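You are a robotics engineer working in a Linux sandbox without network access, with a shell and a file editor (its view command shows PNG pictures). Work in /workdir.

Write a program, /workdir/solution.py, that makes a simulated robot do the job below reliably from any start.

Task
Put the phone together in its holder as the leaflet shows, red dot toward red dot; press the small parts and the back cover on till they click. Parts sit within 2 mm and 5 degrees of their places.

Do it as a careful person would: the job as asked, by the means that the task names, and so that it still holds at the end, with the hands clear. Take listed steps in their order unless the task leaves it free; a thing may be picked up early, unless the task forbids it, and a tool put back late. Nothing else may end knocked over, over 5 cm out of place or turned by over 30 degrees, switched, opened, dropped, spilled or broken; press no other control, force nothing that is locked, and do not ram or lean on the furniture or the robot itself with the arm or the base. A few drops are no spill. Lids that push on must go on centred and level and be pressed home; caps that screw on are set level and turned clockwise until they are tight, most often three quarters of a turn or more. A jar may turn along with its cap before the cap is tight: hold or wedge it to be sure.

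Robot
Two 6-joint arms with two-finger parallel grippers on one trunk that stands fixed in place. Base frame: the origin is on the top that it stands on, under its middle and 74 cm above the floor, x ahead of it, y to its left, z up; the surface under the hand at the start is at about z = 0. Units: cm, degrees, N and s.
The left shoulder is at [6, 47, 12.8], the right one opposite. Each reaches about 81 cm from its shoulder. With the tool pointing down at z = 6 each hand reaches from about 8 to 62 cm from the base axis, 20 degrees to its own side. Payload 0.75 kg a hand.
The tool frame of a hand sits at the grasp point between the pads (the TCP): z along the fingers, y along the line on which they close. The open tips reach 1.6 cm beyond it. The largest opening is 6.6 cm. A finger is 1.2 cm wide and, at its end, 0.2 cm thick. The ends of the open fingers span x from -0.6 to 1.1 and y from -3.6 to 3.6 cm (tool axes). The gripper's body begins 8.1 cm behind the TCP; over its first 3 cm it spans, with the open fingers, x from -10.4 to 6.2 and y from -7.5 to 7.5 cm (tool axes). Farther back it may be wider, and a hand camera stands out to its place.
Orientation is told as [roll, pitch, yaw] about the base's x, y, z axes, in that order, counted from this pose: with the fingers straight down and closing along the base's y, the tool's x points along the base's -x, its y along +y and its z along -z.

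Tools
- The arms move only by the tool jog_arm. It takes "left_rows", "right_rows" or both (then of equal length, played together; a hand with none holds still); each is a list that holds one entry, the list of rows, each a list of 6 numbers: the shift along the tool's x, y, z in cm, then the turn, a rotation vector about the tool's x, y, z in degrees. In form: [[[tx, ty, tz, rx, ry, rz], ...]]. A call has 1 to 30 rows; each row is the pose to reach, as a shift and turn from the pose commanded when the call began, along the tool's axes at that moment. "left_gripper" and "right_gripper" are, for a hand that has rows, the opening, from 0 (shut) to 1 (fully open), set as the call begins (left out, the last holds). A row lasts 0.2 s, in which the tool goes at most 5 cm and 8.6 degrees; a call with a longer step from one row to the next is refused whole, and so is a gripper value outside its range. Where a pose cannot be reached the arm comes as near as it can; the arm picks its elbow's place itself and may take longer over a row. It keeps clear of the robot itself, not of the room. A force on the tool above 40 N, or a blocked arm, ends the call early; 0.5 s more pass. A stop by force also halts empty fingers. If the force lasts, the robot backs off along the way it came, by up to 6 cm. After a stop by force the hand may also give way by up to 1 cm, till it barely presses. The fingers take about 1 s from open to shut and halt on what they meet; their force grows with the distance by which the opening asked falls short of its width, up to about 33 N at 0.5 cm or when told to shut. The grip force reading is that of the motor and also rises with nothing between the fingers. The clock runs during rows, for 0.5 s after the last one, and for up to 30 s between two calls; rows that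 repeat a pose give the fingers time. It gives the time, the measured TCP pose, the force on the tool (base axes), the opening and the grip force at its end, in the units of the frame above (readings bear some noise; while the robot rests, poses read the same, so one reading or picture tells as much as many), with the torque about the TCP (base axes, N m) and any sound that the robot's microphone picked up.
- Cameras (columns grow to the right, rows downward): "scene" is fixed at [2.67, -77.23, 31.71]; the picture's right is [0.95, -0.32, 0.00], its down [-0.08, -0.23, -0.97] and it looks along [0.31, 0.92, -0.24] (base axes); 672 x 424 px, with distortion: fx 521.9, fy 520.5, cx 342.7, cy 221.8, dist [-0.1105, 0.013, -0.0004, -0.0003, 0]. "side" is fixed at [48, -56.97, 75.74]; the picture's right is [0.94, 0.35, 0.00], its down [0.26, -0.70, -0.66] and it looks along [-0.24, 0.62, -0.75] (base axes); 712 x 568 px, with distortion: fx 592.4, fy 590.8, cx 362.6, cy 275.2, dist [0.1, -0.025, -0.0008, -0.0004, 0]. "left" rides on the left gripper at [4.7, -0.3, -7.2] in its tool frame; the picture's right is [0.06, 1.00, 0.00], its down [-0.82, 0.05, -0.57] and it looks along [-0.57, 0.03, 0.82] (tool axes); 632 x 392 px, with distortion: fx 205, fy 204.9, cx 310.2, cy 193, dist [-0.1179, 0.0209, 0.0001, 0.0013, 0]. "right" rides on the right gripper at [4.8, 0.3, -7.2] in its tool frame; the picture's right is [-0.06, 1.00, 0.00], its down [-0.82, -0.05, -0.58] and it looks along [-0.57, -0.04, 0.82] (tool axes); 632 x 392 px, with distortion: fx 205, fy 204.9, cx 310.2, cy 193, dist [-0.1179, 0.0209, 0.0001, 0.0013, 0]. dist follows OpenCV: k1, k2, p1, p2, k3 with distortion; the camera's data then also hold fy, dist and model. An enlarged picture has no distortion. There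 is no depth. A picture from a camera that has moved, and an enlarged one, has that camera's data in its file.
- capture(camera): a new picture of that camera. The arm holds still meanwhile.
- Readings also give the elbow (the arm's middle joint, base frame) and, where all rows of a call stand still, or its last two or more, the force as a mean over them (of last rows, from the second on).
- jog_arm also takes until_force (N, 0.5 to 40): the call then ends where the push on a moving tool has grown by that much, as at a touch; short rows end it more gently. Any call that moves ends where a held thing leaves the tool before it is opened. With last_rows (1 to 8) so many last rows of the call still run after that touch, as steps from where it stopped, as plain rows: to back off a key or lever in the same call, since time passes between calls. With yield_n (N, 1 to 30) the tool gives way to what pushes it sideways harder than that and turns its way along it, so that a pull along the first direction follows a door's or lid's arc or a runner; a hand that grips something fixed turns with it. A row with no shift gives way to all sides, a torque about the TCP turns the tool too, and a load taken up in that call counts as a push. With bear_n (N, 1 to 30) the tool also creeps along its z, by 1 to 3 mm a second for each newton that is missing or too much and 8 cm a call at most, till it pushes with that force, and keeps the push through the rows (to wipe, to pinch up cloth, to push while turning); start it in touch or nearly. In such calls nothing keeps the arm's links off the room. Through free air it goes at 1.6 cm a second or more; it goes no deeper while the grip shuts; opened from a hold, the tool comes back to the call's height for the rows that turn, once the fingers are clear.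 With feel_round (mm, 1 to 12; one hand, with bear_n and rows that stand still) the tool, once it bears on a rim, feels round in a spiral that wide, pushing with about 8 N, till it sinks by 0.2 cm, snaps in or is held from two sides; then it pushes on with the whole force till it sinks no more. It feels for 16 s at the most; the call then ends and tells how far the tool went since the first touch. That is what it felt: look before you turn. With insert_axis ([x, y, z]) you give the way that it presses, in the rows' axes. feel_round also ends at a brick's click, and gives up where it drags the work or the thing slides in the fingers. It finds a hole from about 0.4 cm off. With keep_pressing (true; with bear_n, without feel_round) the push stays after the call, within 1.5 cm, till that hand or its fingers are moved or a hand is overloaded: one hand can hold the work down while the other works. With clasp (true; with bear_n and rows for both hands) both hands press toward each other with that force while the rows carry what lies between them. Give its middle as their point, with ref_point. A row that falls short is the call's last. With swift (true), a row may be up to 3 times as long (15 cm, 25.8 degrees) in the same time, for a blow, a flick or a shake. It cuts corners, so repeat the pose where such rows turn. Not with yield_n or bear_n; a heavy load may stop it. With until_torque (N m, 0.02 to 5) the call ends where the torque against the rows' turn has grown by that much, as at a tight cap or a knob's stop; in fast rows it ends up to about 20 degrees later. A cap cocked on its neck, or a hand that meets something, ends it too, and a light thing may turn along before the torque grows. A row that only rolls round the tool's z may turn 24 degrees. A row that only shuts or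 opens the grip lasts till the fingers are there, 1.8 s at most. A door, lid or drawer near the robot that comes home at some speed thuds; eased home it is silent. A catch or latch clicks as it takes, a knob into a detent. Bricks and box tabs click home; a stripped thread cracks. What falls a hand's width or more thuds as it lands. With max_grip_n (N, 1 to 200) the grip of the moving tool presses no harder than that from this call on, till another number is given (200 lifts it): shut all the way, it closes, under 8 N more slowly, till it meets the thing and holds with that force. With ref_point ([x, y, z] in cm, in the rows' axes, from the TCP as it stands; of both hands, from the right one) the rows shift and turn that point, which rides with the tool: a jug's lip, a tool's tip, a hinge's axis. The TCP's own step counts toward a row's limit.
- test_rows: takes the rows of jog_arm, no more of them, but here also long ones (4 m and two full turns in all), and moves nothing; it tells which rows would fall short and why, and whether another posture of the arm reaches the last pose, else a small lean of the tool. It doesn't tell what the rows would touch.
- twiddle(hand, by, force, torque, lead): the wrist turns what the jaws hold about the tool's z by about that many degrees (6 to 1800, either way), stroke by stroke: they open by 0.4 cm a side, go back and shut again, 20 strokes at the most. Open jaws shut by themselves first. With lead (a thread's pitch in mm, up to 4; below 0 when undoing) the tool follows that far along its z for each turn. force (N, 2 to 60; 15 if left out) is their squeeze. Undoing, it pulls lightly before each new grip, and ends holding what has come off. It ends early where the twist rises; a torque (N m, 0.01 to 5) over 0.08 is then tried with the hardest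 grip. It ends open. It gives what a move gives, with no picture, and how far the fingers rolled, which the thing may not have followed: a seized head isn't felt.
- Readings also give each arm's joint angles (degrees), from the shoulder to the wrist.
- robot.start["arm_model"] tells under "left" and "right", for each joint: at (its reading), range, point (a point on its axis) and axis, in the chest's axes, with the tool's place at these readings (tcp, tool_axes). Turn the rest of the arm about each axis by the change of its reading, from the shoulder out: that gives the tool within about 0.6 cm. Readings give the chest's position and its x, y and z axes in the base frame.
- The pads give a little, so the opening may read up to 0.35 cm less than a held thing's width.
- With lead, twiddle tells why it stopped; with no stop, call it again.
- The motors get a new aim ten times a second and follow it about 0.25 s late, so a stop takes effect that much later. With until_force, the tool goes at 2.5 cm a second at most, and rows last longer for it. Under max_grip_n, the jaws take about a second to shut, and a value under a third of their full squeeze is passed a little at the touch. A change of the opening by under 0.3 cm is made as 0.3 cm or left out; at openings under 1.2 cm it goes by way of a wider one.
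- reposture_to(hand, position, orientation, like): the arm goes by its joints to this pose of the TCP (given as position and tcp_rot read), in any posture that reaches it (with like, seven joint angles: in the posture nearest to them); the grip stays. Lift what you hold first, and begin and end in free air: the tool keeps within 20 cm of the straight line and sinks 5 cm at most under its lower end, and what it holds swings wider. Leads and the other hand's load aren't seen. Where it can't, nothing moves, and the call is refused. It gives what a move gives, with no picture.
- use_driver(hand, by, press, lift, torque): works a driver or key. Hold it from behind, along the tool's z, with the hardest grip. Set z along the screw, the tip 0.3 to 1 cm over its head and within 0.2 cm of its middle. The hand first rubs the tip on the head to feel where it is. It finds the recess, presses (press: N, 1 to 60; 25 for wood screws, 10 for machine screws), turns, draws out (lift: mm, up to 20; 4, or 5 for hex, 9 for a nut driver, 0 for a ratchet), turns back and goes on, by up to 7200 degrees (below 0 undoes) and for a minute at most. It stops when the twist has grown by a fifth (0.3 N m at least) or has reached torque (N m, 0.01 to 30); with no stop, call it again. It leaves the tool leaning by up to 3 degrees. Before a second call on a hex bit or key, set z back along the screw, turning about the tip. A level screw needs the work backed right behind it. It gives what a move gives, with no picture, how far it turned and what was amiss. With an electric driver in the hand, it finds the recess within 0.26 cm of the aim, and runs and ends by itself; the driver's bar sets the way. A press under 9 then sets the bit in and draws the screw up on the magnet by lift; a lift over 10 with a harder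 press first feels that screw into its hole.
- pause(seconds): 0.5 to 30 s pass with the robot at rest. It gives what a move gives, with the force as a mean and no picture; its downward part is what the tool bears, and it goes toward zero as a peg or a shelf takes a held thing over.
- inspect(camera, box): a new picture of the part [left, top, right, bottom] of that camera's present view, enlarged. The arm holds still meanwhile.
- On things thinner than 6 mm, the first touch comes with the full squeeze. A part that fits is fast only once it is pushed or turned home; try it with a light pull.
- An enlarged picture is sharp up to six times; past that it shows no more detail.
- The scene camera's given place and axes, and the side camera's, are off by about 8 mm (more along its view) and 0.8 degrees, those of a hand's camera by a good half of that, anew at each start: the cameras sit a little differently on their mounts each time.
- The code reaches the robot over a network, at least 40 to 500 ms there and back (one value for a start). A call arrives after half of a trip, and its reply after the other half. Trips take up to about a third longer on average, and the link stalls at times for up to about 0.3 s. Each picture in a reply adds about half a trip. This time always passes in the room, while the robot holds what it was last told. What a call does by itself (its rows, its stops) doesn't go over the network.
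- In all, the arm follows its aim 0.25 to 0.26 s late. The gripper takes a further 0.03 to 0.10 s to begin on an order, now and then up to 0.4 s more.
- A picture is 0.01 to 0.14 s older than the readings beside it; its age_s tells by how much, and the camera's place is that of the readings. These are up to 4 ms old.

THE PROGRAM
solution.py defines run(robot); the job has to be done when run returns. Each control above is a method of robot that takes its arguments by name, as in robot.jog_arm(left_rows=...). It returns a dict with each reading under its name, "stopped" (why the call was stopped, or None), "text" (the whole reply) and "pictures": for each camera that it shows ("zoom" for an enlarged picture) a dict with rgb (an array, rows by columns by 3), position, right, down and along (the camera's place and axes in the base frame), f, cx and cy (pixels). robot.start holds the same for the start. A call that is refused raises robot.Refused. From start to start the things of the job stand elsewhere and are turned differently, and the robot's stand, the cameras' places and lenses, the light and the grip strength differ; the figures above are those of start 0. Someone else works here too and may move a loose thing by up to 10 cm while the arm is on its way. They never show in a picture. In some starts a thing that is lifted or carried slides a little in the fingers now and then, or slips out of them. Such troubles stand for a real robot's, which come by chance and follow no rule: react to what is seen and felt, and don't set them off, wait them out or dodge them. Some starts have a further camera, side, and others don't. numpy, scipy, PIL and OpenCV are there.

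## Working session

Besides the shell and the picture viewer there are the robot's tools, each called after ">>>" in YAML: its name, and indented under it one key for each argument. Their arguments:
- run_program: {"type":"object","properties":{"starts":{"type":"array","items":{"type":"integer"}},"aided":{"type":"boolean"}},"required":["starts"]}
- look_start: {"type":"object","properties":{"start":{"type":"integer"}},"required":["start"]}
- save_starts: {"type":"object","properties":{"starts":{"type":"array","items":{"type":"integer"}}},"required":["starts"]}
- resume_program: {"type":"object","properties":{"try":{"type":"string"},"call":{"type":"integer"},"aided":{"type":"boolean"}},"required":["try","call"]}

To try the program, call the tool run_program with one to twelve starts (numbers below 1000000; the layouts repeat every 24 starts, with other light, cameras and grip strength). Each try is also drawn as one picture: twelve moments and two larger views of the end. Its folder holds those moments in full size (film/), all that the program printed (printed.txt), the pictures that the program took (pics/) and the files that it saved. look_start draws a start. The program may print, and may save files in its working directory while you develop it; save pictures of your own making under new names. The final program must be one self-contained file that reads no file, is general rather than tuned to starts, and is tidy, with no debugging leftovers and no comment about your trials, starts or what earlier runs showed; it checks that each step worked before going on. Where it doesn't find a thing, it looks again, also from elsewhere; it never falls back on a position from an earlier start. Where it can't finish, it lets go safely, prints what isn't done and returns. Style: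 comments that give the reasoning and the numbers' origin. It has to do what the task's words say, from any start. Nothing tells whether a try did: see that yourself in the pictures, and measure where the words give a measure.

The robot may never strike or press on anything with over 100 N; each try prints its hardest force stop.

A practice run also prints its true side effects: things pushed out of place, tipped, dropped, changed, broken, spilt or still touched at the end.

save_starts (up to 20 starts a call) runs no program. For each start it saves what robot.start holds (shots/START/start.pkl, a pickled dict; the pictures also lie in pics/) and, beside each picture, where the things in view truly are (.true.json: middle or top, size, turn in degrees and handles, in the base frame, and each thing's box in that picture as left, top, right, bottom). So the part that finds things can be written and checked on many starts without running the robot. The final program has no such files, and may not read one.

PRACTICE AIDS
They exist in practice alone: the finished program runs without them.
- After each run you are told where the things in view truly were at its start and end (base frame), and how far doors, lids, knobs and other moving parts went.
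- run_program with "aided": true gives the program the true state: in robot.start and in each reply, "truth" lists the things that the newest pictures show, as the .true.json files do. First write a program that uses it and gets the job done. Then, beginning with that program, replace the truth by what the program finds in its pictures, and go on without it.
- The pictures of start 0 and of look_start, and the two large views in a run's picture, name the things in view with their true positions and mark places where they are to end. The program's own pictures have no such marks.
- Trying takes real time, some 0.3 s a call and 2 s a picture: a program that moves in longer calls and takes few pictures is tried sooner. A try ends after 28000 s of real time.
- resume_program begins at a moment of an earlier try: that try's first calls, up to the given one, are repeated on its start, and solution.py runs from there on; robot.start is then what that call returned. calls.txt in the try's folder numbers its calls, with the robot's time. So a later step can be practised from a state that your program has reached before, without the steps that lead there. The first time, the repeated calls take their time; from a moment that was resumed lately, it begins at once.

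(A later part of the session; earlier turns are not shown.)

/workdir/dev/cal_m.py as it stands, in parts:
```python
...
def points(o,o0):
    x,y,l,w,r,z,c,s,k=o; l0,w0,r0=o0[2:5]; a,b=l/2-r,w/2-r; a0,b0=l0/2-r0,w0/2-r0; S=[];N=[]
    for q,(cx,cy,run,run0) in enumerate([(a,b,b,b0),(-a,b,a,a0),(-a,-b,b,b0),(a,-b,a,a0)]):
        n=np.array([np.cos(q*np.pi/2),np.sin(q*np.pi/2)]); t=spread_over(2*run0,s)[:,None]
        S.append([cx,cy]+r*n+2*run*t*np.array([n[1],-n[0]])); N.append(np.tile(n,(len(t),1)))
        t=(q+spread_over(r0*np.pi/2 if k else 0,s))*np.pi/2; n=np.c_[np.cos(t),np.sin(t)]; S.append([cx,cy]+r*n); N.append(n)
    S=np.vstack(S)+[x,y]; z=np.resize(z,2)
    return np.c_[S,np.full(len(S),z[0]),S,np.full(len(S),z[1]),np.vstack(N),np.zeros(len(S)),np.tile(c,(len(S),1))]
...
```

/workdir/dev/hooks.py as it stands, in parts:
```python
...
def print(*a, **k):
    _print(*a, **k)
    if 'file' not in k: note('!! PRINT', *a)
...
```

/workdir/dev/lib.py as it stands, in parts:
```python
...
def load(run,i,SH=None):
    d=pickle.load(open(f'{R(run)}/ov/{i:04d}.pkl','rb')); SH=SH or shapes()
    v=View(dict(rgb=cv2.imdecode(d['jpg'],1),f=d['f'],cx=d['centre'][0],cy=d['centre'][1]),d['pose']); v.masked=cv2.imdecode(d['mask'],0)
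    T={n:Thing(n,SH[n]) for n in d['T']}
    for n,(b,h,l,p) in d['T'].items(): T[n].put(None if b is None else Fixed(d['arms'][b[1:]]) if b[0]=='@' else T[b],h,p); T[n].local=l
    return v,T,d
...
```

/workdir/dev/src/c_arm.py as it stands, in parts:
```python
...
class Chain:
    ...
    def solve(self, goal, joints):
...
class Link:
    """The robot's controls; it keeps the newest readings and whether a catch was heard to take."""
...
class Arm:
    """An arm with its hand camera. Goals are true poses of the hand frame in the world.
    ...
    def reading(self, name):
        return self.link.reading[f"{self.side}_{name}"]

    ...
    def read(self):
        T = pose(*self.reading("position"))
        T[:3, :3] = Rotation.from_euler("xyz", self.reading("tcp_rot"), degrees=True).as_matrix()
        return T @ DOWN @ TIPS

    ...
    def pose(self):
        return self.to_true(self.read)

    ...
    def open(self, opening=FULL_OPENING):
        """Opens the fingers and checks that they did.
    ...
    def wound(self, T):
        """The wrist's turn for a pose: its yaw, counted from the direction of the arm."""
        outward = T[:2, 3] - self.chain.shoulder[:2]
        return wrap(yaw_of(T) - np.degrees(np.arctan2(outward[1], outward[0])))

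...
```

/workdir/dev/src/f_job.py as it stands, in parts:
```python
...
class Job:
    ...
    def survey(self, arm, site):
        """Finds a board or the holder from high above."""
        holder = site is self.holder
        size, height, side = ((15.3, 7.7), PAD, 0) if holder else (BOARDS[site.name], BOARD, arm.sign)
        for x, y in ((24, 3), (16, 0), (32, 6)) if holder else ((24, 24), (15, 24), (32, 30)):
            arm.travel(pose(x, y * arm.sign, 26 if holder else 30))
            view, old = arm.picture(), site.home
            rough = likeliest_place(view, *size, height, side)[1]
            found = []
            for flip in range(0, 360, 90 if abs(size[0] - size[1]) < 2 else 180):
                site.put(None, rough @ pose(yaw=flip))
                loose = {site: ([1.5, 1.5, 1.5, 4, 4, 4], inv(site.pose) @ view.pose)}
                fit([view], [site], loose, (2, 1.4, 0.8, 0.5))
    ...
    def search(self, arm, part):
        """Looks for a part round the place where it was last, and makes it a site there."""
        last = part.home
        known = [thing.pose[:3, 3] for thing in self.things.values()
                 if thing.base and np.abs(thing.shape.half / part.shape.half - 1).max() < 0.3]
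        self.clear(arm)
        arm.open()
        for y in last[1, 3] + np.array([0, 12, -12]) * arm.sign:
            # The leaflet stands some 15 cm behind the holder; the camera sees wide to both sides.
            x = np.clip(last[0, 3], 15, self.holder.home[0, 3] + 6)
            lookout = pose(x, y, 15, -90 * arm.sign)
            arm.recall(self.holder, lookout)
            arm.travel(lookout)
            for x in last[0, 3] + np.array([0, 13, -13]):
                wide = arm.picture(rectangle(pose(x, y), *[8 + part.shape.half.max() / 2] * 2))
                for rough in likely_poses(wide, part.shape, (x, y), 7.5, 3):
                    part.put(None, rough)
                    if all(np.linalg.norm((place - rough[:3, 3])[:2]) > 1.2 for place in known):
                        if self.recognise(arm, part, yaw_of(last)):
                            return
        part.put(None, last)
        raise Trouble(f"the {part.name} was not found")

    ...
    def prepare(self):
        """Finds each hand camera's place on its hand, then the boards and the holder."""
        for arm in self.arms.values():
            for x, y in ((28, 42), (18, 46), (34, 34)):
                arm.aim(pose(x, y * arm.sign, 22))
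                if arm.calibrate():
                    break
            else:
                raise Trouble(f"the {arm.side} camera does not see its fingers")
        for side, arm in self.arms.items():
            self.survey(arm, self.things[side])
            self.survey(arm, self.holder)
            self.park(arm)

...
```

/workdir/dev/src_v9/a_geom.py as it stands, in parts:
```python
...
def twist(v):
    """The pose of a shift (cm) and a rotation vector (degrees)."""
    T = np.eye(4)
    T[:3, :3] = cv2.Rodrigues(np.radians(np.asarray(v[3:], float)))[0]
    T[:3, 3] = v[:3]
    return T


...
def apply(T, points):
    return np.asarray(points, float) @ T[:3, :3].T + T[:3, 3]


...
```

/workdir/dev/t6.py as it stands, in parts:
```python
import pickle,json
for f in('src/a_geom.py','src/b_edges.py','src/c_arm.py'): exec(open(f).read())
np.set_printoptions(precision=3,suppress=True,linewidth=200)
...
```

View /workdir/runs/101_start17/film.png

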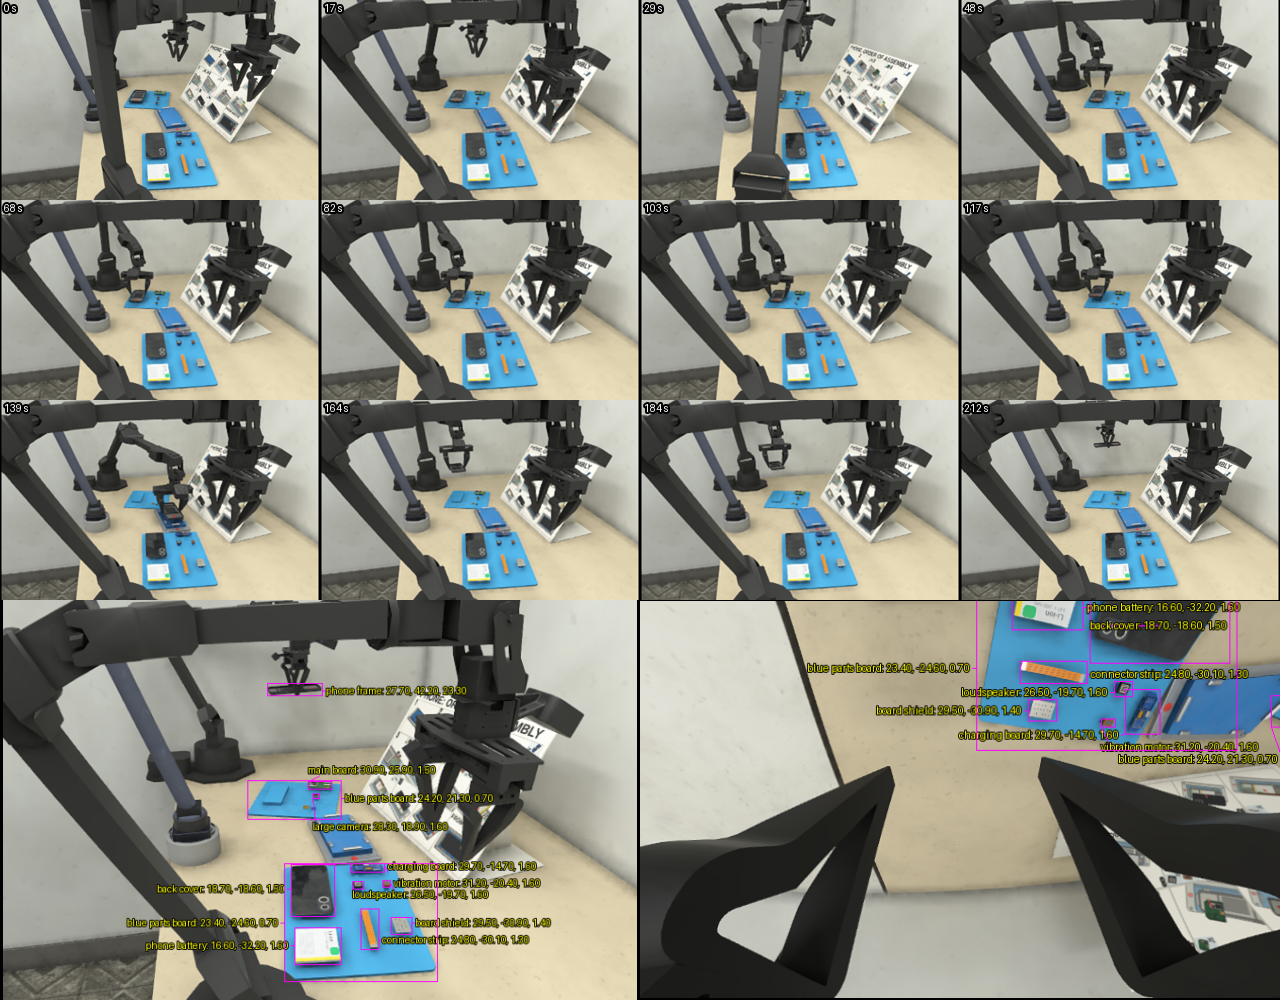

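```bash
cd /workdir/runs; grep -l "leant\|hardest press" */log.txt */printed.txt 2>/dev/null; for f in $(grep -l "leant" */log.txt); do grep -m1 leant $f | cut -c1-330; done; cd ../dev; cat > z3.py <<'EOF'
from lib import *
import pickle
st=pickle.load(open('/workdir/shots/0/start.pkl','rb'))
class R_: start=st; Refused=Exception
L=Link(R_()); A={s:Arm(L,s) for s in ('left','right')}
def elbow(arm,T):
    j=arm.joints
    j=arm.chain.solve(T,j+np.eye(6)[5]*(arm.wound(T)-arm.wound(arm.read)))
    M=np.eye(4)
    for axis,point,angle in list(zip(arm.chain.axes,arm.chain.points,j-arm.chain.at))[:2]:
        M=M@pose(*point)@twist([0,0,0,*axis*angle])@pose(*-point)
    return apply(M,arm.chain.points[2]),j
a=A['left']
print(a.chain.points, a.reading('elbow'))
for p in [(19.5,28.9,14.5,-90),(22,38,30,0),(28,42,22,0),(24,24,30,0),(15,24,30,0),(32,30,30,0),(18,46,22,0),(34,34,22,0),(24,37.6,6,-124),(20.4,29.7,6,-72),(23.3,36.1,6,-90),(24,37.6,.6,-124),(24,3,26,0),(16,0,26,0)]:
    e,j=elbow(a,pose(*p)); print(p,e.round(1),j.round(0))
print(pickle.load(open('layouts.pkl','rb')))
EOF
python3 z3.py | cut -c1-1500; ls ../shots
```

```text
092_start1/log.txt
099_start11/log.txt
099_start13/log.txt
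099_start7/log.txt
101_start17/log.txt
[153 236s]    REPLY jog_arm stopped in row 7 (left hand): the arm was blocked (upper arm on something outside); the commanded pose is now the measured one ['the left upper arm leant on something, up to 41 N', 'hardest press of base, trunk or arm so far: 41 N', 'stopped in row 7 (left hand): the arm was blocked (upper arm on some
[263 418s]    REPLY jog_arm None ['the left upper arm leant on something, up to 19 N']
[213 246s]    REPLY jog_arm stopped in row 11 (left hand): the arm was blocked (upper arm on something outside); the commanded pose is now the measured one ['the left upper arm leant on something, up to 41 N', 'hardest press of base, trunk or arm so far: 32 N', 'stopped in row 11 (left hand): the arm was blocked (upper arm on so
[779 1027s]    REPLY jog_arm stopped in row 11 (left hand): the arm was blocked (upper arm on something outside); the commanded pose is now the measured one ['the left upper arm leant on something, up to 43 N', 'hardest press of base, trunk or arm so far: 43 N', 'stopped in row 11 (left hand): the arm was blocked (upper arm on s
[134 175s]    REPLY jog_arm stopped in row 4 (left hand): the arm was blocked (upper arm on something outside); the commanded pose is now the measured one ['the left upper arm leant on something, up to 36 N', 'hardest press of base, trunk or arm so far: 35 N', 'stopped in row 4 (left hand): the arm was blocked (upper arm on some
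[[ 6.   46.98  7.98]
 [ 6.   46.98 12.78]
 [15.38 38.5  40.63]
 [30.22 25.1  41.17]
 [37.64 18.4  41.44]
 [37.46 18.55 30.97]] [15.41, 38.5, 40.71]
(19.5, 28.9, 14.5, -90) [ 2.1 52.2 42.7] [ 54. -23. 126.  -0.  77. -36.]
(22, 38, 30, 0) [-2.6 51.7 41.8] [ 29. -30. 101.   0. 109.  29.]
(28, 42, 22, 0) [-1.  48.5 42.5] [ 13. -25. 113.   0.  92.  13.]
(24, 24, 30, 0) [ 6.3 46.6 43.4] [ 52. -10.  84.   0. 106.  51.]
(15, 24, 30, 0) [ 4.5 50.7 43.1] [ 68. -19.  92.   0. 106.  68.]
(32, 30, 30, 0) [ 8.  45.6 43.3] [ 33.  -7.  81.   0. 106.  33.]
(18, 46, 22, 0) [-11.1  48.3  38.1] [  5. -45. 125.   0. 101.   5.]
(34, 34, 22, 0) [ 7.  46.5 43.3] [25. -9. 99.  0. 90. 25.]
(24, 37.6, 6, -124) [ 1.1 49.6 42.9] [ 28. -22. 142.  -0.  59. -96.]
(20.4, 29.7, 6, -72) [ 4.2 49.2 43.2] [ 50. -17. 138.  -0.  59. -22.]
(23.3, 36.1, 6, -90) [ 1.6 49.8 42.9] [ 33. -21. 142.  -0.  59. -57.]
(24, 37.6, 0.6, -124) [ 5.1 47.4 43.4] [ 28. -13. 148.  -0.  45. -96.]
(24, 3, 26, 0) [13.6 28.6 36. ] [ 67.  29.  38.   0. 113.  67.]
(16, 0, 26, 0) [10.4 26.7 35.3] [ 78.  31.  34.   0. 114.  78.]
{0: {'lboard': array([[ 0.191,  0.982,  0.   , 33.2  ],
       [-0.982,  0.191,  0.   , 30.4  ],
       [ 0.   ,  0.   ,  1.   ,  0.   ],
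       [ 0.   ,  0.   ,  0.   ,  1.   ]]), 'rboard': array([[  0.105,   0.995,   0.   ,  30.3  ],
       [ -0.995,   0.105,   0.   , -21.4  ],
       [  0.   ,   0.   ,   1.   ,   0.   ],
       [  0.   ,   0.   ,   0.   ,   1.   ]]), 'holder': array([[ 0.005,  1.   ,  0.   , 28.742],
       [-1.   ,  0.005,  0.   ,  8.602],
       [ 0.   , -0.   ,  1.   , -0.   ],
       [ 0.   ,  0.   ,  0.   ,  1.   ]]), 'leaflet': array([[ 0.052,  0.999,  0.   , 62.   ],
       [-0.999,  0.052,  0.   ,  4.   ],
       [ 0.   ,  0.   ,  1.   , 13.3  ],
       [ 0.   ,  0.   ,  0.   ,  1.   ]])}, 1: {'lboard': array([[ 0.545,  0.839,  0.   , 24.   ],
       [-0.839,  0.545,  0.   , 27.4  ],
       [ 0.   ,  0.   ,  1.   ,  0.   ],
       [ 0.   ,  0.   ,  0.   ,  1.   ]]), 'rboard': array([[ -0.191,   0.982,   0.   ,  33.8  ],
       [ -0.982,  -0.191,  -0.   , -28.4  ],
       [ -0.   ,   0.   ,   1.   ,   0.   ],
       [  0.   ,   0.   ,   0.   ,   1.   ]]), 'holder': array([[ 0.008,  1.   ,  0.   , 29.051],
       [-1.   ,  0.008,  0.   , -1.432],
       [ 0.   , -0.   ,  1.   , -0.001],
       [ 0.   ,  0.   ,  0.   ,  1.   ]]), 'leaflet': array([[ 0.07 ,  0.998,  0.   , 61.9  ],
       [-0.998,  0.07 ,  0.   , -7.   ],
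       [ 0.   ,  0.   ,  1.   , 13.3  ],
       [ 0.   ,  0.   ,  0.   ,  1.   ]])}, 2: {'lboard': array([[-0.407,  0.914,  0.   , 31.   ],
       [-0.914, -0.407, -0.   , 26.4  ],
       [-0.   ,  0.   ,  1.   ,  0.   ],
       [ 0.   ,  0.   ,  0.   ,  1.   ]]), 'rboard': array([[ -0.423,   0.906,   0.   ,  24.5  ],
       [ -0.906,  -0.423,  -0.   , -23.8  ],
       [ -0.   ,   0.   ,   1.   ,   0.   ],
       [  0.   ,   0.   ,   0.   ,   1.   ]]), 'holder': array([[-0.   ,  1.   ,  0.   , 28.939],
       [-1.   , -0.   ,  0.   ,  3.486],
       [ 0.   , -0.   ,  1.   , -0.001],
       [ 0.   ,  0.   ,  0.   ,  1.   ]]), 'leaflet': array([[-0.087,  0.996,  0.   , 58.3  ],
       [-0.996, -0.087, -0.   , 12.4  ],
       [-0.   ,  0.   ,  1.   , 13.3  ],
       [ 0.   ,  0.   ,  0.   ,  1.   ]])}, 3: {'lboard': array([[ 0.292,  0.956,  0.   , 33.7  ],
       [-0.956,  0.292,  0.   , 27.2  ],
       [ 0.   ,  0.   ,  1.   ,  0.   ],
       [ 0.   ,  0.   ,  0.   ,  1.   ]]), 'rboard': array([[ -0.156,   0.988,   0.   ,  35.6  ],
       [ -0.988,  -0.156,  -0.   , -31.5  ],
       [ -0.   ,   0.   ,   1.   ,   0.   ],
       [  0.   ,   0.   ,   0.   ,   1.   ]]), 'holder': array([[-0.001,  1.   , -0.   , 28.83 ],
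       [-1.   , -0.001,  0.   , -1.41 ],
       [ 0.   ,  0.   ,  1.   , -0.001],
       [ 0.   ,  0.   ,  0.   ,  1.   ]]), 'leaflet': array([[-0.017,  1.   ,  0.   , 59.8  ],
       [-1.   , -0.017, -0.   , -0.5  ],
       [-0.   ,  0.   ,  1.   , 13.3  ],
       [ 0.   ,  0.   ,  0.   ,  1.   ]])}, 4: {'lboard': array([[ 0.309,  0.951,  0.   , 23.8  ],
       [-0.951,  0.309,  0.   , 26.1  ],
       [ 0.   ,  0.   ,  1.   ,  0.   ],
       [ 0.   ,  0.   ,  0.   ,  1.   ]]), 'rboard': array([[ -0.208,   0.978,   0.   ,  28.   ],
       [ -0.978,  -0.208,  -0.   , -28.3  ],
       [ -0.   ,   0.   ,   1.   ,   0.   ],
       [  0.   ,   0.   ,   0.   ,   1.   ]]), 'holder': array([[ 0.007,  1.   , -0.   , 29.527],
       [-1.   ,  0.007, -0.   , -1.47 ],
       [-0.   ,  0.   ,  1.   ,  0.   ],
       [ 0.   ,  0.   ,  0.   ,  1.   ]]), 'leaflet': array([[ -0.174,   0.985,   0.   ,  57.8  ],
       [ -0.985,  -0.174,  -0.   , -11.7  ],
       [ -0.   ,   0.   ,   1.   ,  13.3  ],
       [  0.   ,   0.   ,   0.   ,   1.   ]])}, 5: {'lboard': array([[ 0. ,  1. ,  0. , 27.9],
       [-1. ,  0. ,  0. , 25.7],
       [ 0. ,  0. ,  1. ,  0. ],
       [ 0. ,  0. ,  0. ,  1. ]]), 'rboard': array([[ -0.309,   0.951,   0.   ,  16.9  ],
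       [ -0.951,  -0.309,  -0.   , -22.5  ],
       [ -0.   ,   0.   ,   1.   ,   0.   ],
       [  0.   ,   0.   ,   0.   ,   1.   ]]), 'holder': array([[-0.001,  1.   ,  0.   , 23.915],
       [-1.   , -0.001, -0.   ,  3.391],
       [-0.   , -0.   ,  1.   , -0.   ],
       [ 0.   ,  0.   ,  0.   ,  1.   ]]), 'leaflet': array([[ 0.122,  0.993,  0.   , 52.9  ],
       [-0.993,  0.122,  0.   , -9.7  ],
       [ 0.   ,  0.   ,  1.   , 13.3  ],
       [ 0.   ,  0.   ,  0.   ,  1.   ]])}, 6: {'lboard': array([[-0.225,  0.974,  0.   , 31.8  ],
       [-0.974, -0.225, -0.   , 28.1  ],
       [-0.   ,  0.   ,  1.   ,  0.   ],
       [ 0.   ,  0.   ,  0.   ,  1.   ]]), 'rboard': array([[  0.485,   0.875,   0.   ,  28.8  ],
       [ -0.875,   0.485,   0.   , -27.7  ],
       [  0.   ,   0.   ,   1.   ,   0.   ],
       [  0.   ,   0.   ,   0.   ,   1.   ]]), 'holder': array([[ 0.011,  1.   , -0.   , 28.943],
       [-1.   ,  0.011, -0.   ,  3.492],
       [-0.   ,  0.   ,  1.   , -0.   ],
       [ 0.   ,  0.   ,  0.   ,  1.   ]]), 'leaflet': array([[ 0.017,  1.   ,  0.   , 55.7  ],
       [-1.   ,  0.017,  0.   ,  4.7  ],
       [ 0.   ,  0.   ,  1.   , 13.3  ],
       [ 0.   ,  0.   ,  0.   ,  1.   ]])}, 7: {'lboard': array([[-0.208,  0.978,  0.   , 24.2  ],
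       [-0.978, -0.208, -0.   , 26.   ],
       [-0.   ,  0.   ,  1.   ,  0.   ],
       [ 0.   ,  0.   ,  0.   ,  1.   ]]), 'rboard': array([[  0.035,   0.999,   0.   ,  33.1  ],
       [ -0.999,   0.035,   0.   , -26.1  ],
       [  0.   ,   0.   ,   1.   ,   0.   ],
       [  0.   ,   0.   ,   0.   ,   1.   ]]), 'holder': array([[ 0.005,  1.   ,  0.   , 28.925],
       [-1.   ,  0.005, -0.   , -1.681],
       [-0.   , -0.   ,  1.   , -0.001],
       [ 0.   ,  0.   ,  0.   ,  1.   ]]), 'leaflet': array([[  0.052,   0.999,   0.   ,  56.5  ],
       [ -0.999,   0.052,   0.   , -11.6  ],
       [  0.   ,   0.   ,   1.   ,  13.3  ],
       [  0.   ,   0.   ,   0.   ,   1.   ]])}, 8: {'lboard': array([[-0.423,  0.906,  0.   , 26.   ],
       [-0.906, -0.423, -0.   , 25.5  ],
       [-0.   ,  0.   ,  1.   ,  0.   ],
       [ 0.   ,  0.   ,  0.   ,  1.   ]]), 'rboard': array([[  0.191,   0.982,   0.   ,  29.5  ],
       [ -0.982,   0.191,   0.   , -26.   ],
       [  0.   ,   0.   ,   1.   ,   0.   ],
       [  0.   ,   0.   ,   0.   ,   1.   ]]), 'holder': array([[ 0.   ,  1.   ,  0.   , 23.887],
       [-1.   ,  0.   ,  0.   , -1.489],
       [ 0.   , -0.   ,  1.   , -0.001],
       [ 0.   ,  0.   ,  0.   ,  1.   ]]), 'leaflet': array([[ 0.035,  0.999,  0.   , 55.5  ],
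       [-0.999,  0.035,  0.   ,  7.1  ],
       [ 0.   ,  0.   ,  1.   , 13.3  ],
       [ 0.   ,  0.   ,  0.   ,  1.   ]])}, 9: {'lboard': array([[-0.407,  0.914,  0.   , 27.6  ],
       [-0.914, -0.407, -0.   , 28.4  ],
       [-0.   ,  0.   ,  1.   ,  0.   ],
       [ 0.   ,  0.   ,  0.   ,  1.   ]]), 'rboard': array([[  0.139,   0.99 ,   0.   ,  28.8  ],
       [ -0.99 ,   0.139,   0.   , -24.3  ],
       [  0.   ,   0.   ,   1.   ,   0.   ],
       [  0.   ,   0.   ,   0.   ,   1.   ]]), 'holder': array([[ 0.003,  1.   ,  0.   , 24.035],
       [-1.   ,  0.003, -0.   ,  3.588],
       [-0.   , -0.   ,  1.   , -0.   ],
       [ 0.   ,  0.   ,  0.   ,  1.   ]]), 'leaflet': array([[ 0.087,  0.996,  0.   , 54.5  ],
       [-0.996,  0.087,  0.   , -2.1  ],
       [ 0.   ,  0.   ,  1.   , 13.3  ],
       [ 0.   ,  0.   ,  0.   ,  1.   ]])}, 10: {'lboard': array([[ 0.309,  0.951,  0.   , 25.3  ],
       [-0.951,  0.309,  0.   , 31.3  ],
       [ 0.   ,  0.   ,  1.   ,  0.   ],
       [ 0.   ,  0.   ,  0.   ,  1.   ]]), 'rboard': array([[ -0.017,   1.   ,   0.   ,  17.4  ],
       [ -1.   ,  -0.017,  -0.   , -22.   ],
       [ -0.   ,   0.   ,   1.   ,   0.   ],
       [  0.   ,   0.   ,   0.   ,   1.   ]]), 'holder': array([[ 0.005,  1.   ,  0.   , 23.988],
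       [-1.   ,  0.005, -0.   ,  3.547],
       [-0.   , -0.   ,  1.   ,  0.   ],
       [ 0.   ,  0.   ,  0.   ,  1.   ]]), 'leaflet': array([[-0.035,  0.999,  0.   , 44.4  ],
       [-0.999, -0.035, -0.   , -5.1  ],
       [-0.   ,  0.   ,  1.   , 13.3  ],
       [ 0.   ,  0.   ,  0.   ,  1.   ]])}, 11: {'lboard': array([[ 0.156,  0.988,  0.   , 32.5  ],
       [-0.988,  0.156,  0.   , 25.2  ],
       [ 0.   ,  0.   ,  1.   ,  0.   ],
       [ 0.   ,  0.   ,  0.   ,  1.   ]]), 'rboard': array([[  0.242,   0.97 ,   0.   ,  32.3  ],
       [ -0.97 ,   0.242,   0.   , -29.9  ],
       [  0.   ,   0.   ,   1.   ,   0.   ],
       [  0.   ,   0.   ,   0.   ,   1.   ]]), 'holder': array([[ 0.003,  1.   ,  0.   , 28.96 ],
       [-1.   ,  0.003,  0.   , -1.467],
       [ 0.   , -0.   ,  1.   , -0.001],
       [ 0.   ,  0.   ,  0.   ,  1.   ]]), 'leaflet': array([[-0.087,  0.996,  0.   , 58.2  ],
       [-0.996, -0.087, -0.   ,  0.8  ],
       [-0.   ,  0.   ,  1.   , 13.3  ],
       [ 0.   ,  0.   ,  0.   ,  1.   ]])}, 12: {'lboard': array([[ 0.122,  0.993,  0.   , 27.7  ],
       [-0.993,  0.122,  0.   , 30.4  ],
       [ 0.   ,  0.   ,  1.   ,  0.   ],
       [ 0.   ,  0.   ,  0.   ,  1.   ]]), 'rboard': array([[  0.259,   0.966,   0.   ,  31.8  ],
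       [ -0.966,   0.259,   0.   , -17.8  ],
       [  0.   ,   0.   ,   1.   ,   0.   ],
       [  0.   ,   0.   ,   0.   ,   1.   ]]), 'holder': array([[-0.   ,  1.   , -0.   , 28.972],
       [-1.   , -0.   , -0.   ,  8.437],
       [-0.   ,  0.   ,  1.   , -0.001],
       [ 0.   ,  0.   ,  0.   ,  1.   ]]), 'leaflet': array([[ 0.035,  0.999,  0.   , 60.5  ],
       [-0.999,  0.035,  0.   , 17.1  ],
       [ 0.   ,  0.   ,  1.   , 13.3  ],
       [ 0.   ,  0.   ,  0.   ,  1.   ]])}, 13: {'lboard': array([[-0.292,  0.956,  0.   , 22.3  ],
       [-0.956, -0.292, -0.   , 23.3  ],
       [-0.   ,  0.   ,  1.   ,  0.   ],
       [ 0.   ,  0.   ,  0.   ,  1.   ]]), 'rboard': array([[  0.087,   0.996,   0.   ,  29.   ],
       [ -0.996,   0.087,   0.   , -28.9  ],
       [  0.   ,   0.   ,   1.   ,   0.   ],
       [  0.   ,   0.   ,   0.   ,   1.   ]]), 'holder': array([[ 0.006,  1.   ,  0.   , 23.965],
       [-1.   ,  0.006,  0.   , -1.44 ],
       [ 0.   , -0.   ,  1.   , -0.001],
       [ 0.   ,  0.   ,  0.   ,  1.   ]]), 'leaflet': array([[ 0. ,  1. ,  0. , 56.2],
       [-1. ,  0. ,  0. ,  9.7],
       [ 0. ,  0. ,  1. , 13.3],
       [ 0. ,  0. ,  0. ,  1. ]])}, 14: {'lboard': array([[ 0.423,  0.906,  0.   , 27.3  ],
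       [-0.906,  0.423,  0.   , 22.5  ],
       [ 0.   ,  0.   ,  1.   ,  0.   ],
       [ 0.   ,  0.   ,  0.   ,  1.   ]]), 'rboard': array([[  0.156,   0.988,   0.   ,  33.9  ],
       [ -0.988,   0.156,   0.   , -29.1  ],
       [  0.   ,   0.   ,   1.   ,   0.   ],
       [  0.   ,   0.   ,   0.   ,   1.   ]]), 'holder': array([[ 0.001,  1.   ,  0.   , 28.95 ],
       [-1.   ,  0.001,  0.   , -1.439],
       [ 0.   , -0.   ,  1.   , -0.001],
       [ 0.   ,  0.   ,  0.   ,  1.   ]]), 'leaflet': array([[-0.087,  0.996,  0.   , 59.3  ],
       [-0.996, -0.087, -0.   , -2.2  ],
       [-0.   ,  0.   ,  1.   , 13.3  ],
       [ 0.   ,  0.   ,  0.   ,  1.   ]])}, 15: {'lboard': array([[ 0.105,  0.995,  0.   , 34.1  ],
       [-0.995,  0.105,  0.   , 21.4  ],
       [ 0.   ,  0.   ,  1.   ,  0.   ],
       [ 0.   ,  0.   ,  0.   ,  1.   ]]), 'rboard': array([[  0.276,   0.961,   0.   ,  31.   ],
       [ -0.961,   0.276,   0.   , -28.6  ],
       [  0.   ,   0.   ,   1.   ,   0.   ],
       [  0.   ,   0.   ,   0.   ,   1.   ]]), 'holder': array([[-0.   ,  1.   ,  0.   , 29.427],
       [-1.   , -0.   ,  0.   , -1.474],
       [ 0.   , -0.   ,  1.   ,  0.   ],
       [ 0.   ,  0.   ,  0.   ,  1.   ]]), 'leaflet': array([[ 0.07 ,  0.998,  0.   , 60.9  ],
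       [-0.998,  0.07 ,  0.   ,  5.2  ],
       [ 0.   ,  0.   ,  1.   , 13.3  ],
       [ 0.   ,  0.   ,  0.   ,  1.   ]])}, 16: {'lboard': array([[-0.052,  0.999,  0.   , 28.5  ],
       [-0.999, -0.052, -0.   , 35.8  ],
       [-0.   ,  0.   ,  1.   ,  0.   ],
       [ 0.   ,  0.   ,  0.   ,  1.   ]]), 'rboard': array([[ -0.225,   0.974,   0.   ,  24.8  ],
       [ -0.974,  -0.225,  -0.   , -19.   ],
       [ -0.   ,   0.   ,   1.   ,   0.   ],
       [  0.   ,   0.   ,   0.   ,   1.   ]]), 'holder': array([[ 0.001,  1.   ,  0.   , 23.959],
       [-1.   ,  0.001,  0.   ,  8.431],
       [ 0.   , -0.   ,  1.   , -0.001],
       [ 0.   ,  0.   ,  0.   ,  1.   ]]), 'leaflet': array([[ 0.105,  0.995,  0.   , 54.3  ],
       [-0.995,  0.105,  0.   , 15.3  ],
       [ 0.   ,  0.   ,  1.   , 13.3  ],
       [ 0.   ,  0.   ,  0.   ,  1.   ]])}, 17: {'lboard': array([[-0.342,  0.94 ,  0.   , 24.2  ],
       [-0.94 , -0.342, -0.   , 21.3  ],
       [-0.   ,  0.   ,  1.   ,  0.   ],
       [ 0.   ,  0.   ,  0.   ,  1.   ]]), 'rboard': array([[ -0.156,   0.988,   0.   ,  23.4  ],
       [ -0.988,  -0.156,  -0.   , -24.6  ],
       [ -0.   ,   0.   ,   1.   ,   0.   ],
       [  0.   ,   0.   ,   0.   ,   1.   ]]), 'holder': array([[ 0.003,  1.   ,  0.   , 29.015],
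       [-1.   ,  0.003,  0.   , -1.581],
       [ 0.   , -0.   ,  1.   , -0.001],
       [ 0.   ,  0.   ,  0.   ,  1.   ]]), 'leaflet': array([[ 0.105,  0.995,  0.   , 51.4  ],
       [-0.995,  0.105,  0.   , -0.7  ],
       [ 0.   ,  0.   ,  1.   , 13.3  ],
       [ 0.   ,  0.   ,  0.   ,  1.   ]])}, 18: {'lboard': array([[-0.559,  0.829,  0.   , 28.3  ],
       [-0.829, -0.559, -0.   , 34.7  ],
       [-0.   ,  0.   ,  1.   ,  0.   ],
       [ 0.   ,  0.   ,  0.   ,  1.   ]]), 'rboard': array([[ -0.309,   0.951,   0.   ,  23.7  ],
       [ -0.951,  -0.309,  -0.   , -17.1  ],
       [ -0.   ,   0.   ,   1.   ,   0.   ],
       [  0.   ,   0.   ,   0.   ,   1.   ]]), 'holder': array([[-0.001,  1.   ,  0.   , 28.888],
       [-1.   , -0.001,  0.   ,  8.378],
       [ 0.   , -0.   ,  1.   ,  0.   ],
       [ 0.   ,  0.   ,  0.   ,  1.   ]]), 'leaflet': array([[ 0.035,  0.999,  0.   , 56.1  ],
       [-0.999,  0.035,  0.   ,  9.9  ],
       [ 0.   ,  0.   ,  1.   , 13.3  ],
       [ 0.   ,  0.   ,  0.   ,  1.   ]])}, 19: {'lboard': array([[-0.629,  0.777,  0.   , 21.2  ],
       [-0.777, -0.629, -0.   , 21.9  ],
       [-0.   ,  0.   ,  1.   ,  0.   ],
       [ 0.   ,  0.   ,  0.   ,  1.   ]]), 'rboard': array([[  0.326,   0.946,   0.   ,  29.3  ],
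       [ -0.946,   0.326,   0.   , -30.6  ],
       [  0.   ,   0.   ,   1.   ,   0.   ],
       [  0.   ,   0.   ,   0.   ,   1.   ]]), 'holder': array([[ 0.003,  1.   ,  0.   , 29.036],
       [-1.   ,  0.003,  0.   , -1.667],
       [ 0.   , -0.   ,  1.   , -0.001],
       [ 0.   ,  0.   ,  0.   ,  1.   ]]), 'leaflet': array([[ 0.174,  0.985,  0.   , 58.   ],
       [-0.985,  0.174,  0.   , -6.9  ],
       [ 0.   ,  0.   ,  1.   , 13.3  ],
       [ 0.   ,  0.   ,  0.   ,  1.   ]])}, 20: {'lboard': array([[-0.105,  0.995,  0.   , 25.7  ],
       [-0.995, -0.105, -0.   , 23.9  ],
       [-0.   ,  0.   ,  1.   ,  0.   ],
       [ 0.   ,  0.   ,  0.   ,  1.   ]]), 'rboard': array([[ -0.174,   0.985,   0.   ,  31.7  ],
       [ -0.985,  -0.174,  -0.   , -26.   ],
       [ -0.   ,   0.   ,   1.   ,   0.   ],
       [  0.   ,   0.   ,   0.   ,   1.   ]]), 'holder': array([[-0.001,  1.   ,  0.   , 28.947],
       [-1.   , -0.001,  0.   , -1.547],
       [ 0.   , -0.   ,  1.   , -0.001],
       [ 0.   ,  0.   ,  0.   ,  1.   ]]), 'leaflet': array([[ 0.017,  1.   ,  0.   , 59.   ],
       [-1.   ,  0.017,  0.   , -3.3  ],
       [ 0.   ,  0.   ,  1.   , 13.3  ],
       [ 0.   ,  0.   ,  0.   ,  1.   ]])}, 21: {'lboard': array([[ 0.391,  0.921,  0.   , 29.9  ],
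       [-0.921,  0.391,  0.   , 22.4  ],
       [ 0.   ,  0.   ,  1.   ,  0.   ],
       [ 0.   ,  0.   ,  0.   ,  1.   ]]), 'rboard': array([[ -0.105,   0.995,   0.   ,  28.3  ],
       [ -0.995,  -0.105,  -0.   , -30.3  ],
       [ -0.   ,   0.   ,   1.   ,   0.   ],
       [  0.   ,   0.   ,   0.   ,   1.   ]]), 'holder': array([[ 0.012,  1.   ,  0.   , 28.904],
       [-1.   ,  0.012,  0.   , -1.382],
       [ 0.   , -0.   ,  1.   , -0.   ],
       [ 0.   ,  0.   ,  0.   ,  1.   ]]), 'leaflet': array([[ 0.017,  1.   ,  0.   , 60.9  ],
       [-1.   ,  0.017,  0.   , -9.6  ],
       [ 0.   ,  0.   ,  1.   , 13.3  ],
       [ 0.   ,  0.   ,  0.   ,  1.   ]])}, 22: {'lboard': array([[ 0.035,  0.999,  0.   , 34.   ],
       [-0.999,  0.035,  0.   , 32.1  ],
       [ 0.   ,  0.   ,  1.   ,  0.   ],
       [ 0.   ,  0.   ,  0.   ,  1.   ]]), 'rboard': array([[  0.208,   0.978,   0.   ,  23.7  ],
       [ -0.978,   0.208,   0.   , -19.5  ],
       [  0.   ,   0.   ,   1.   ,   0.   ],
       [  0.   ,   0.   ,   0.   ,   1.   ]]), 'holder': array([[ 0.005,  1.   ,  0.   , 28.977],
       [-1.   ,  0.005,  0.   ,  8.528],
       [ 0.   , -0.   ,  1.   , -0.001],
       [ 0.   ,  0.   ,  0.   ,  1.   ]]), 'leaflet': array([[ 0. ,  1. ,  0. , 60.2],
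       [-1. ,  0. ,  0. , -4.1],
       [ 0. ,  0. ,  1. , 13.3],
       [ 0. ,  0. ,  0. ,  1. ]])}, 23: {'lboard': array([[ 0.139,  0.99 ,  0.   , 29.9  ],
       [-0.99 ,  0.139,  0.   , 22.6  ],
       [ 0.   ,  0.   ,  1.   ,  0.   ],
       [ 0.   ,  0.   ,  0.   ,  1.   ]]), 'rboard': array([[  0.105,   0.995,   0.   ,  34.3  ],
       [ -0.995,   0.105,   0.   , -24.7  ],
       [  0.   ,   0.   ,   1.   ,   0.   ],
       [  0.   ,   0.   ,   0.   ,   1.   ]]), 'holder': array([[ 0.003,  1.   ,  0.   , 28.974],
       [-1.   ,  0.003,  0.   , -1.438],
       [ 0.   , -0.   ,  1.   , -0.   ],
       [ 0.   ,  0.   ,  0.   ,  1.   ]]), 'leaflet': array([[ 0.139,  0.99 ,  0.   , 60.1  ],
       [-0.99 ,  0.139,  0.   , -2.6  ],
       [ 0.   ,  0.   ,  1.   , 13.3  ],
       [ 0.   ,  0.   ,  0.   ,  1.   ]])}}
0
1
10
11
12
13
14
15
16
17
18
19
2
20
21
22
23
3
4
5
6
7
8
9
```

```bash
cd /workdir/dev; python3 - <<'EOF'
def sub(path, old, new):
    s=open(path).read(); assert s.count(old)==1, (path, old, s.count(old)); open(path,'w').write(s.replace(old,new))
J='src/f_job.py'; A='src/c_arm.py'
sub(J,"((24, 24), (15, 24), (32, 30))","((24, 24), (18, 17), (32, 30))")
sub(J,"((28, 42), (18, 46), (34, 34))","((28, 42), (34, 34), (36, 44))")
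sub(J,"""            lookout = pose(x, y, 15, -90 * arm.sign)
""","""            # Within 28 cm of the shoulder the upper arm would lean back, where a wall may be.
            outward = [x, y] - arm.chain.shoulder[:2]
            lookout = pose(*[x, y] + outward * max(0, 28 / np.linalg.norm(outward) - 1), 15, -90 * arm.sign)
""")
EOF
python3 mk3.py r1.py
```

```text
(no output)
```

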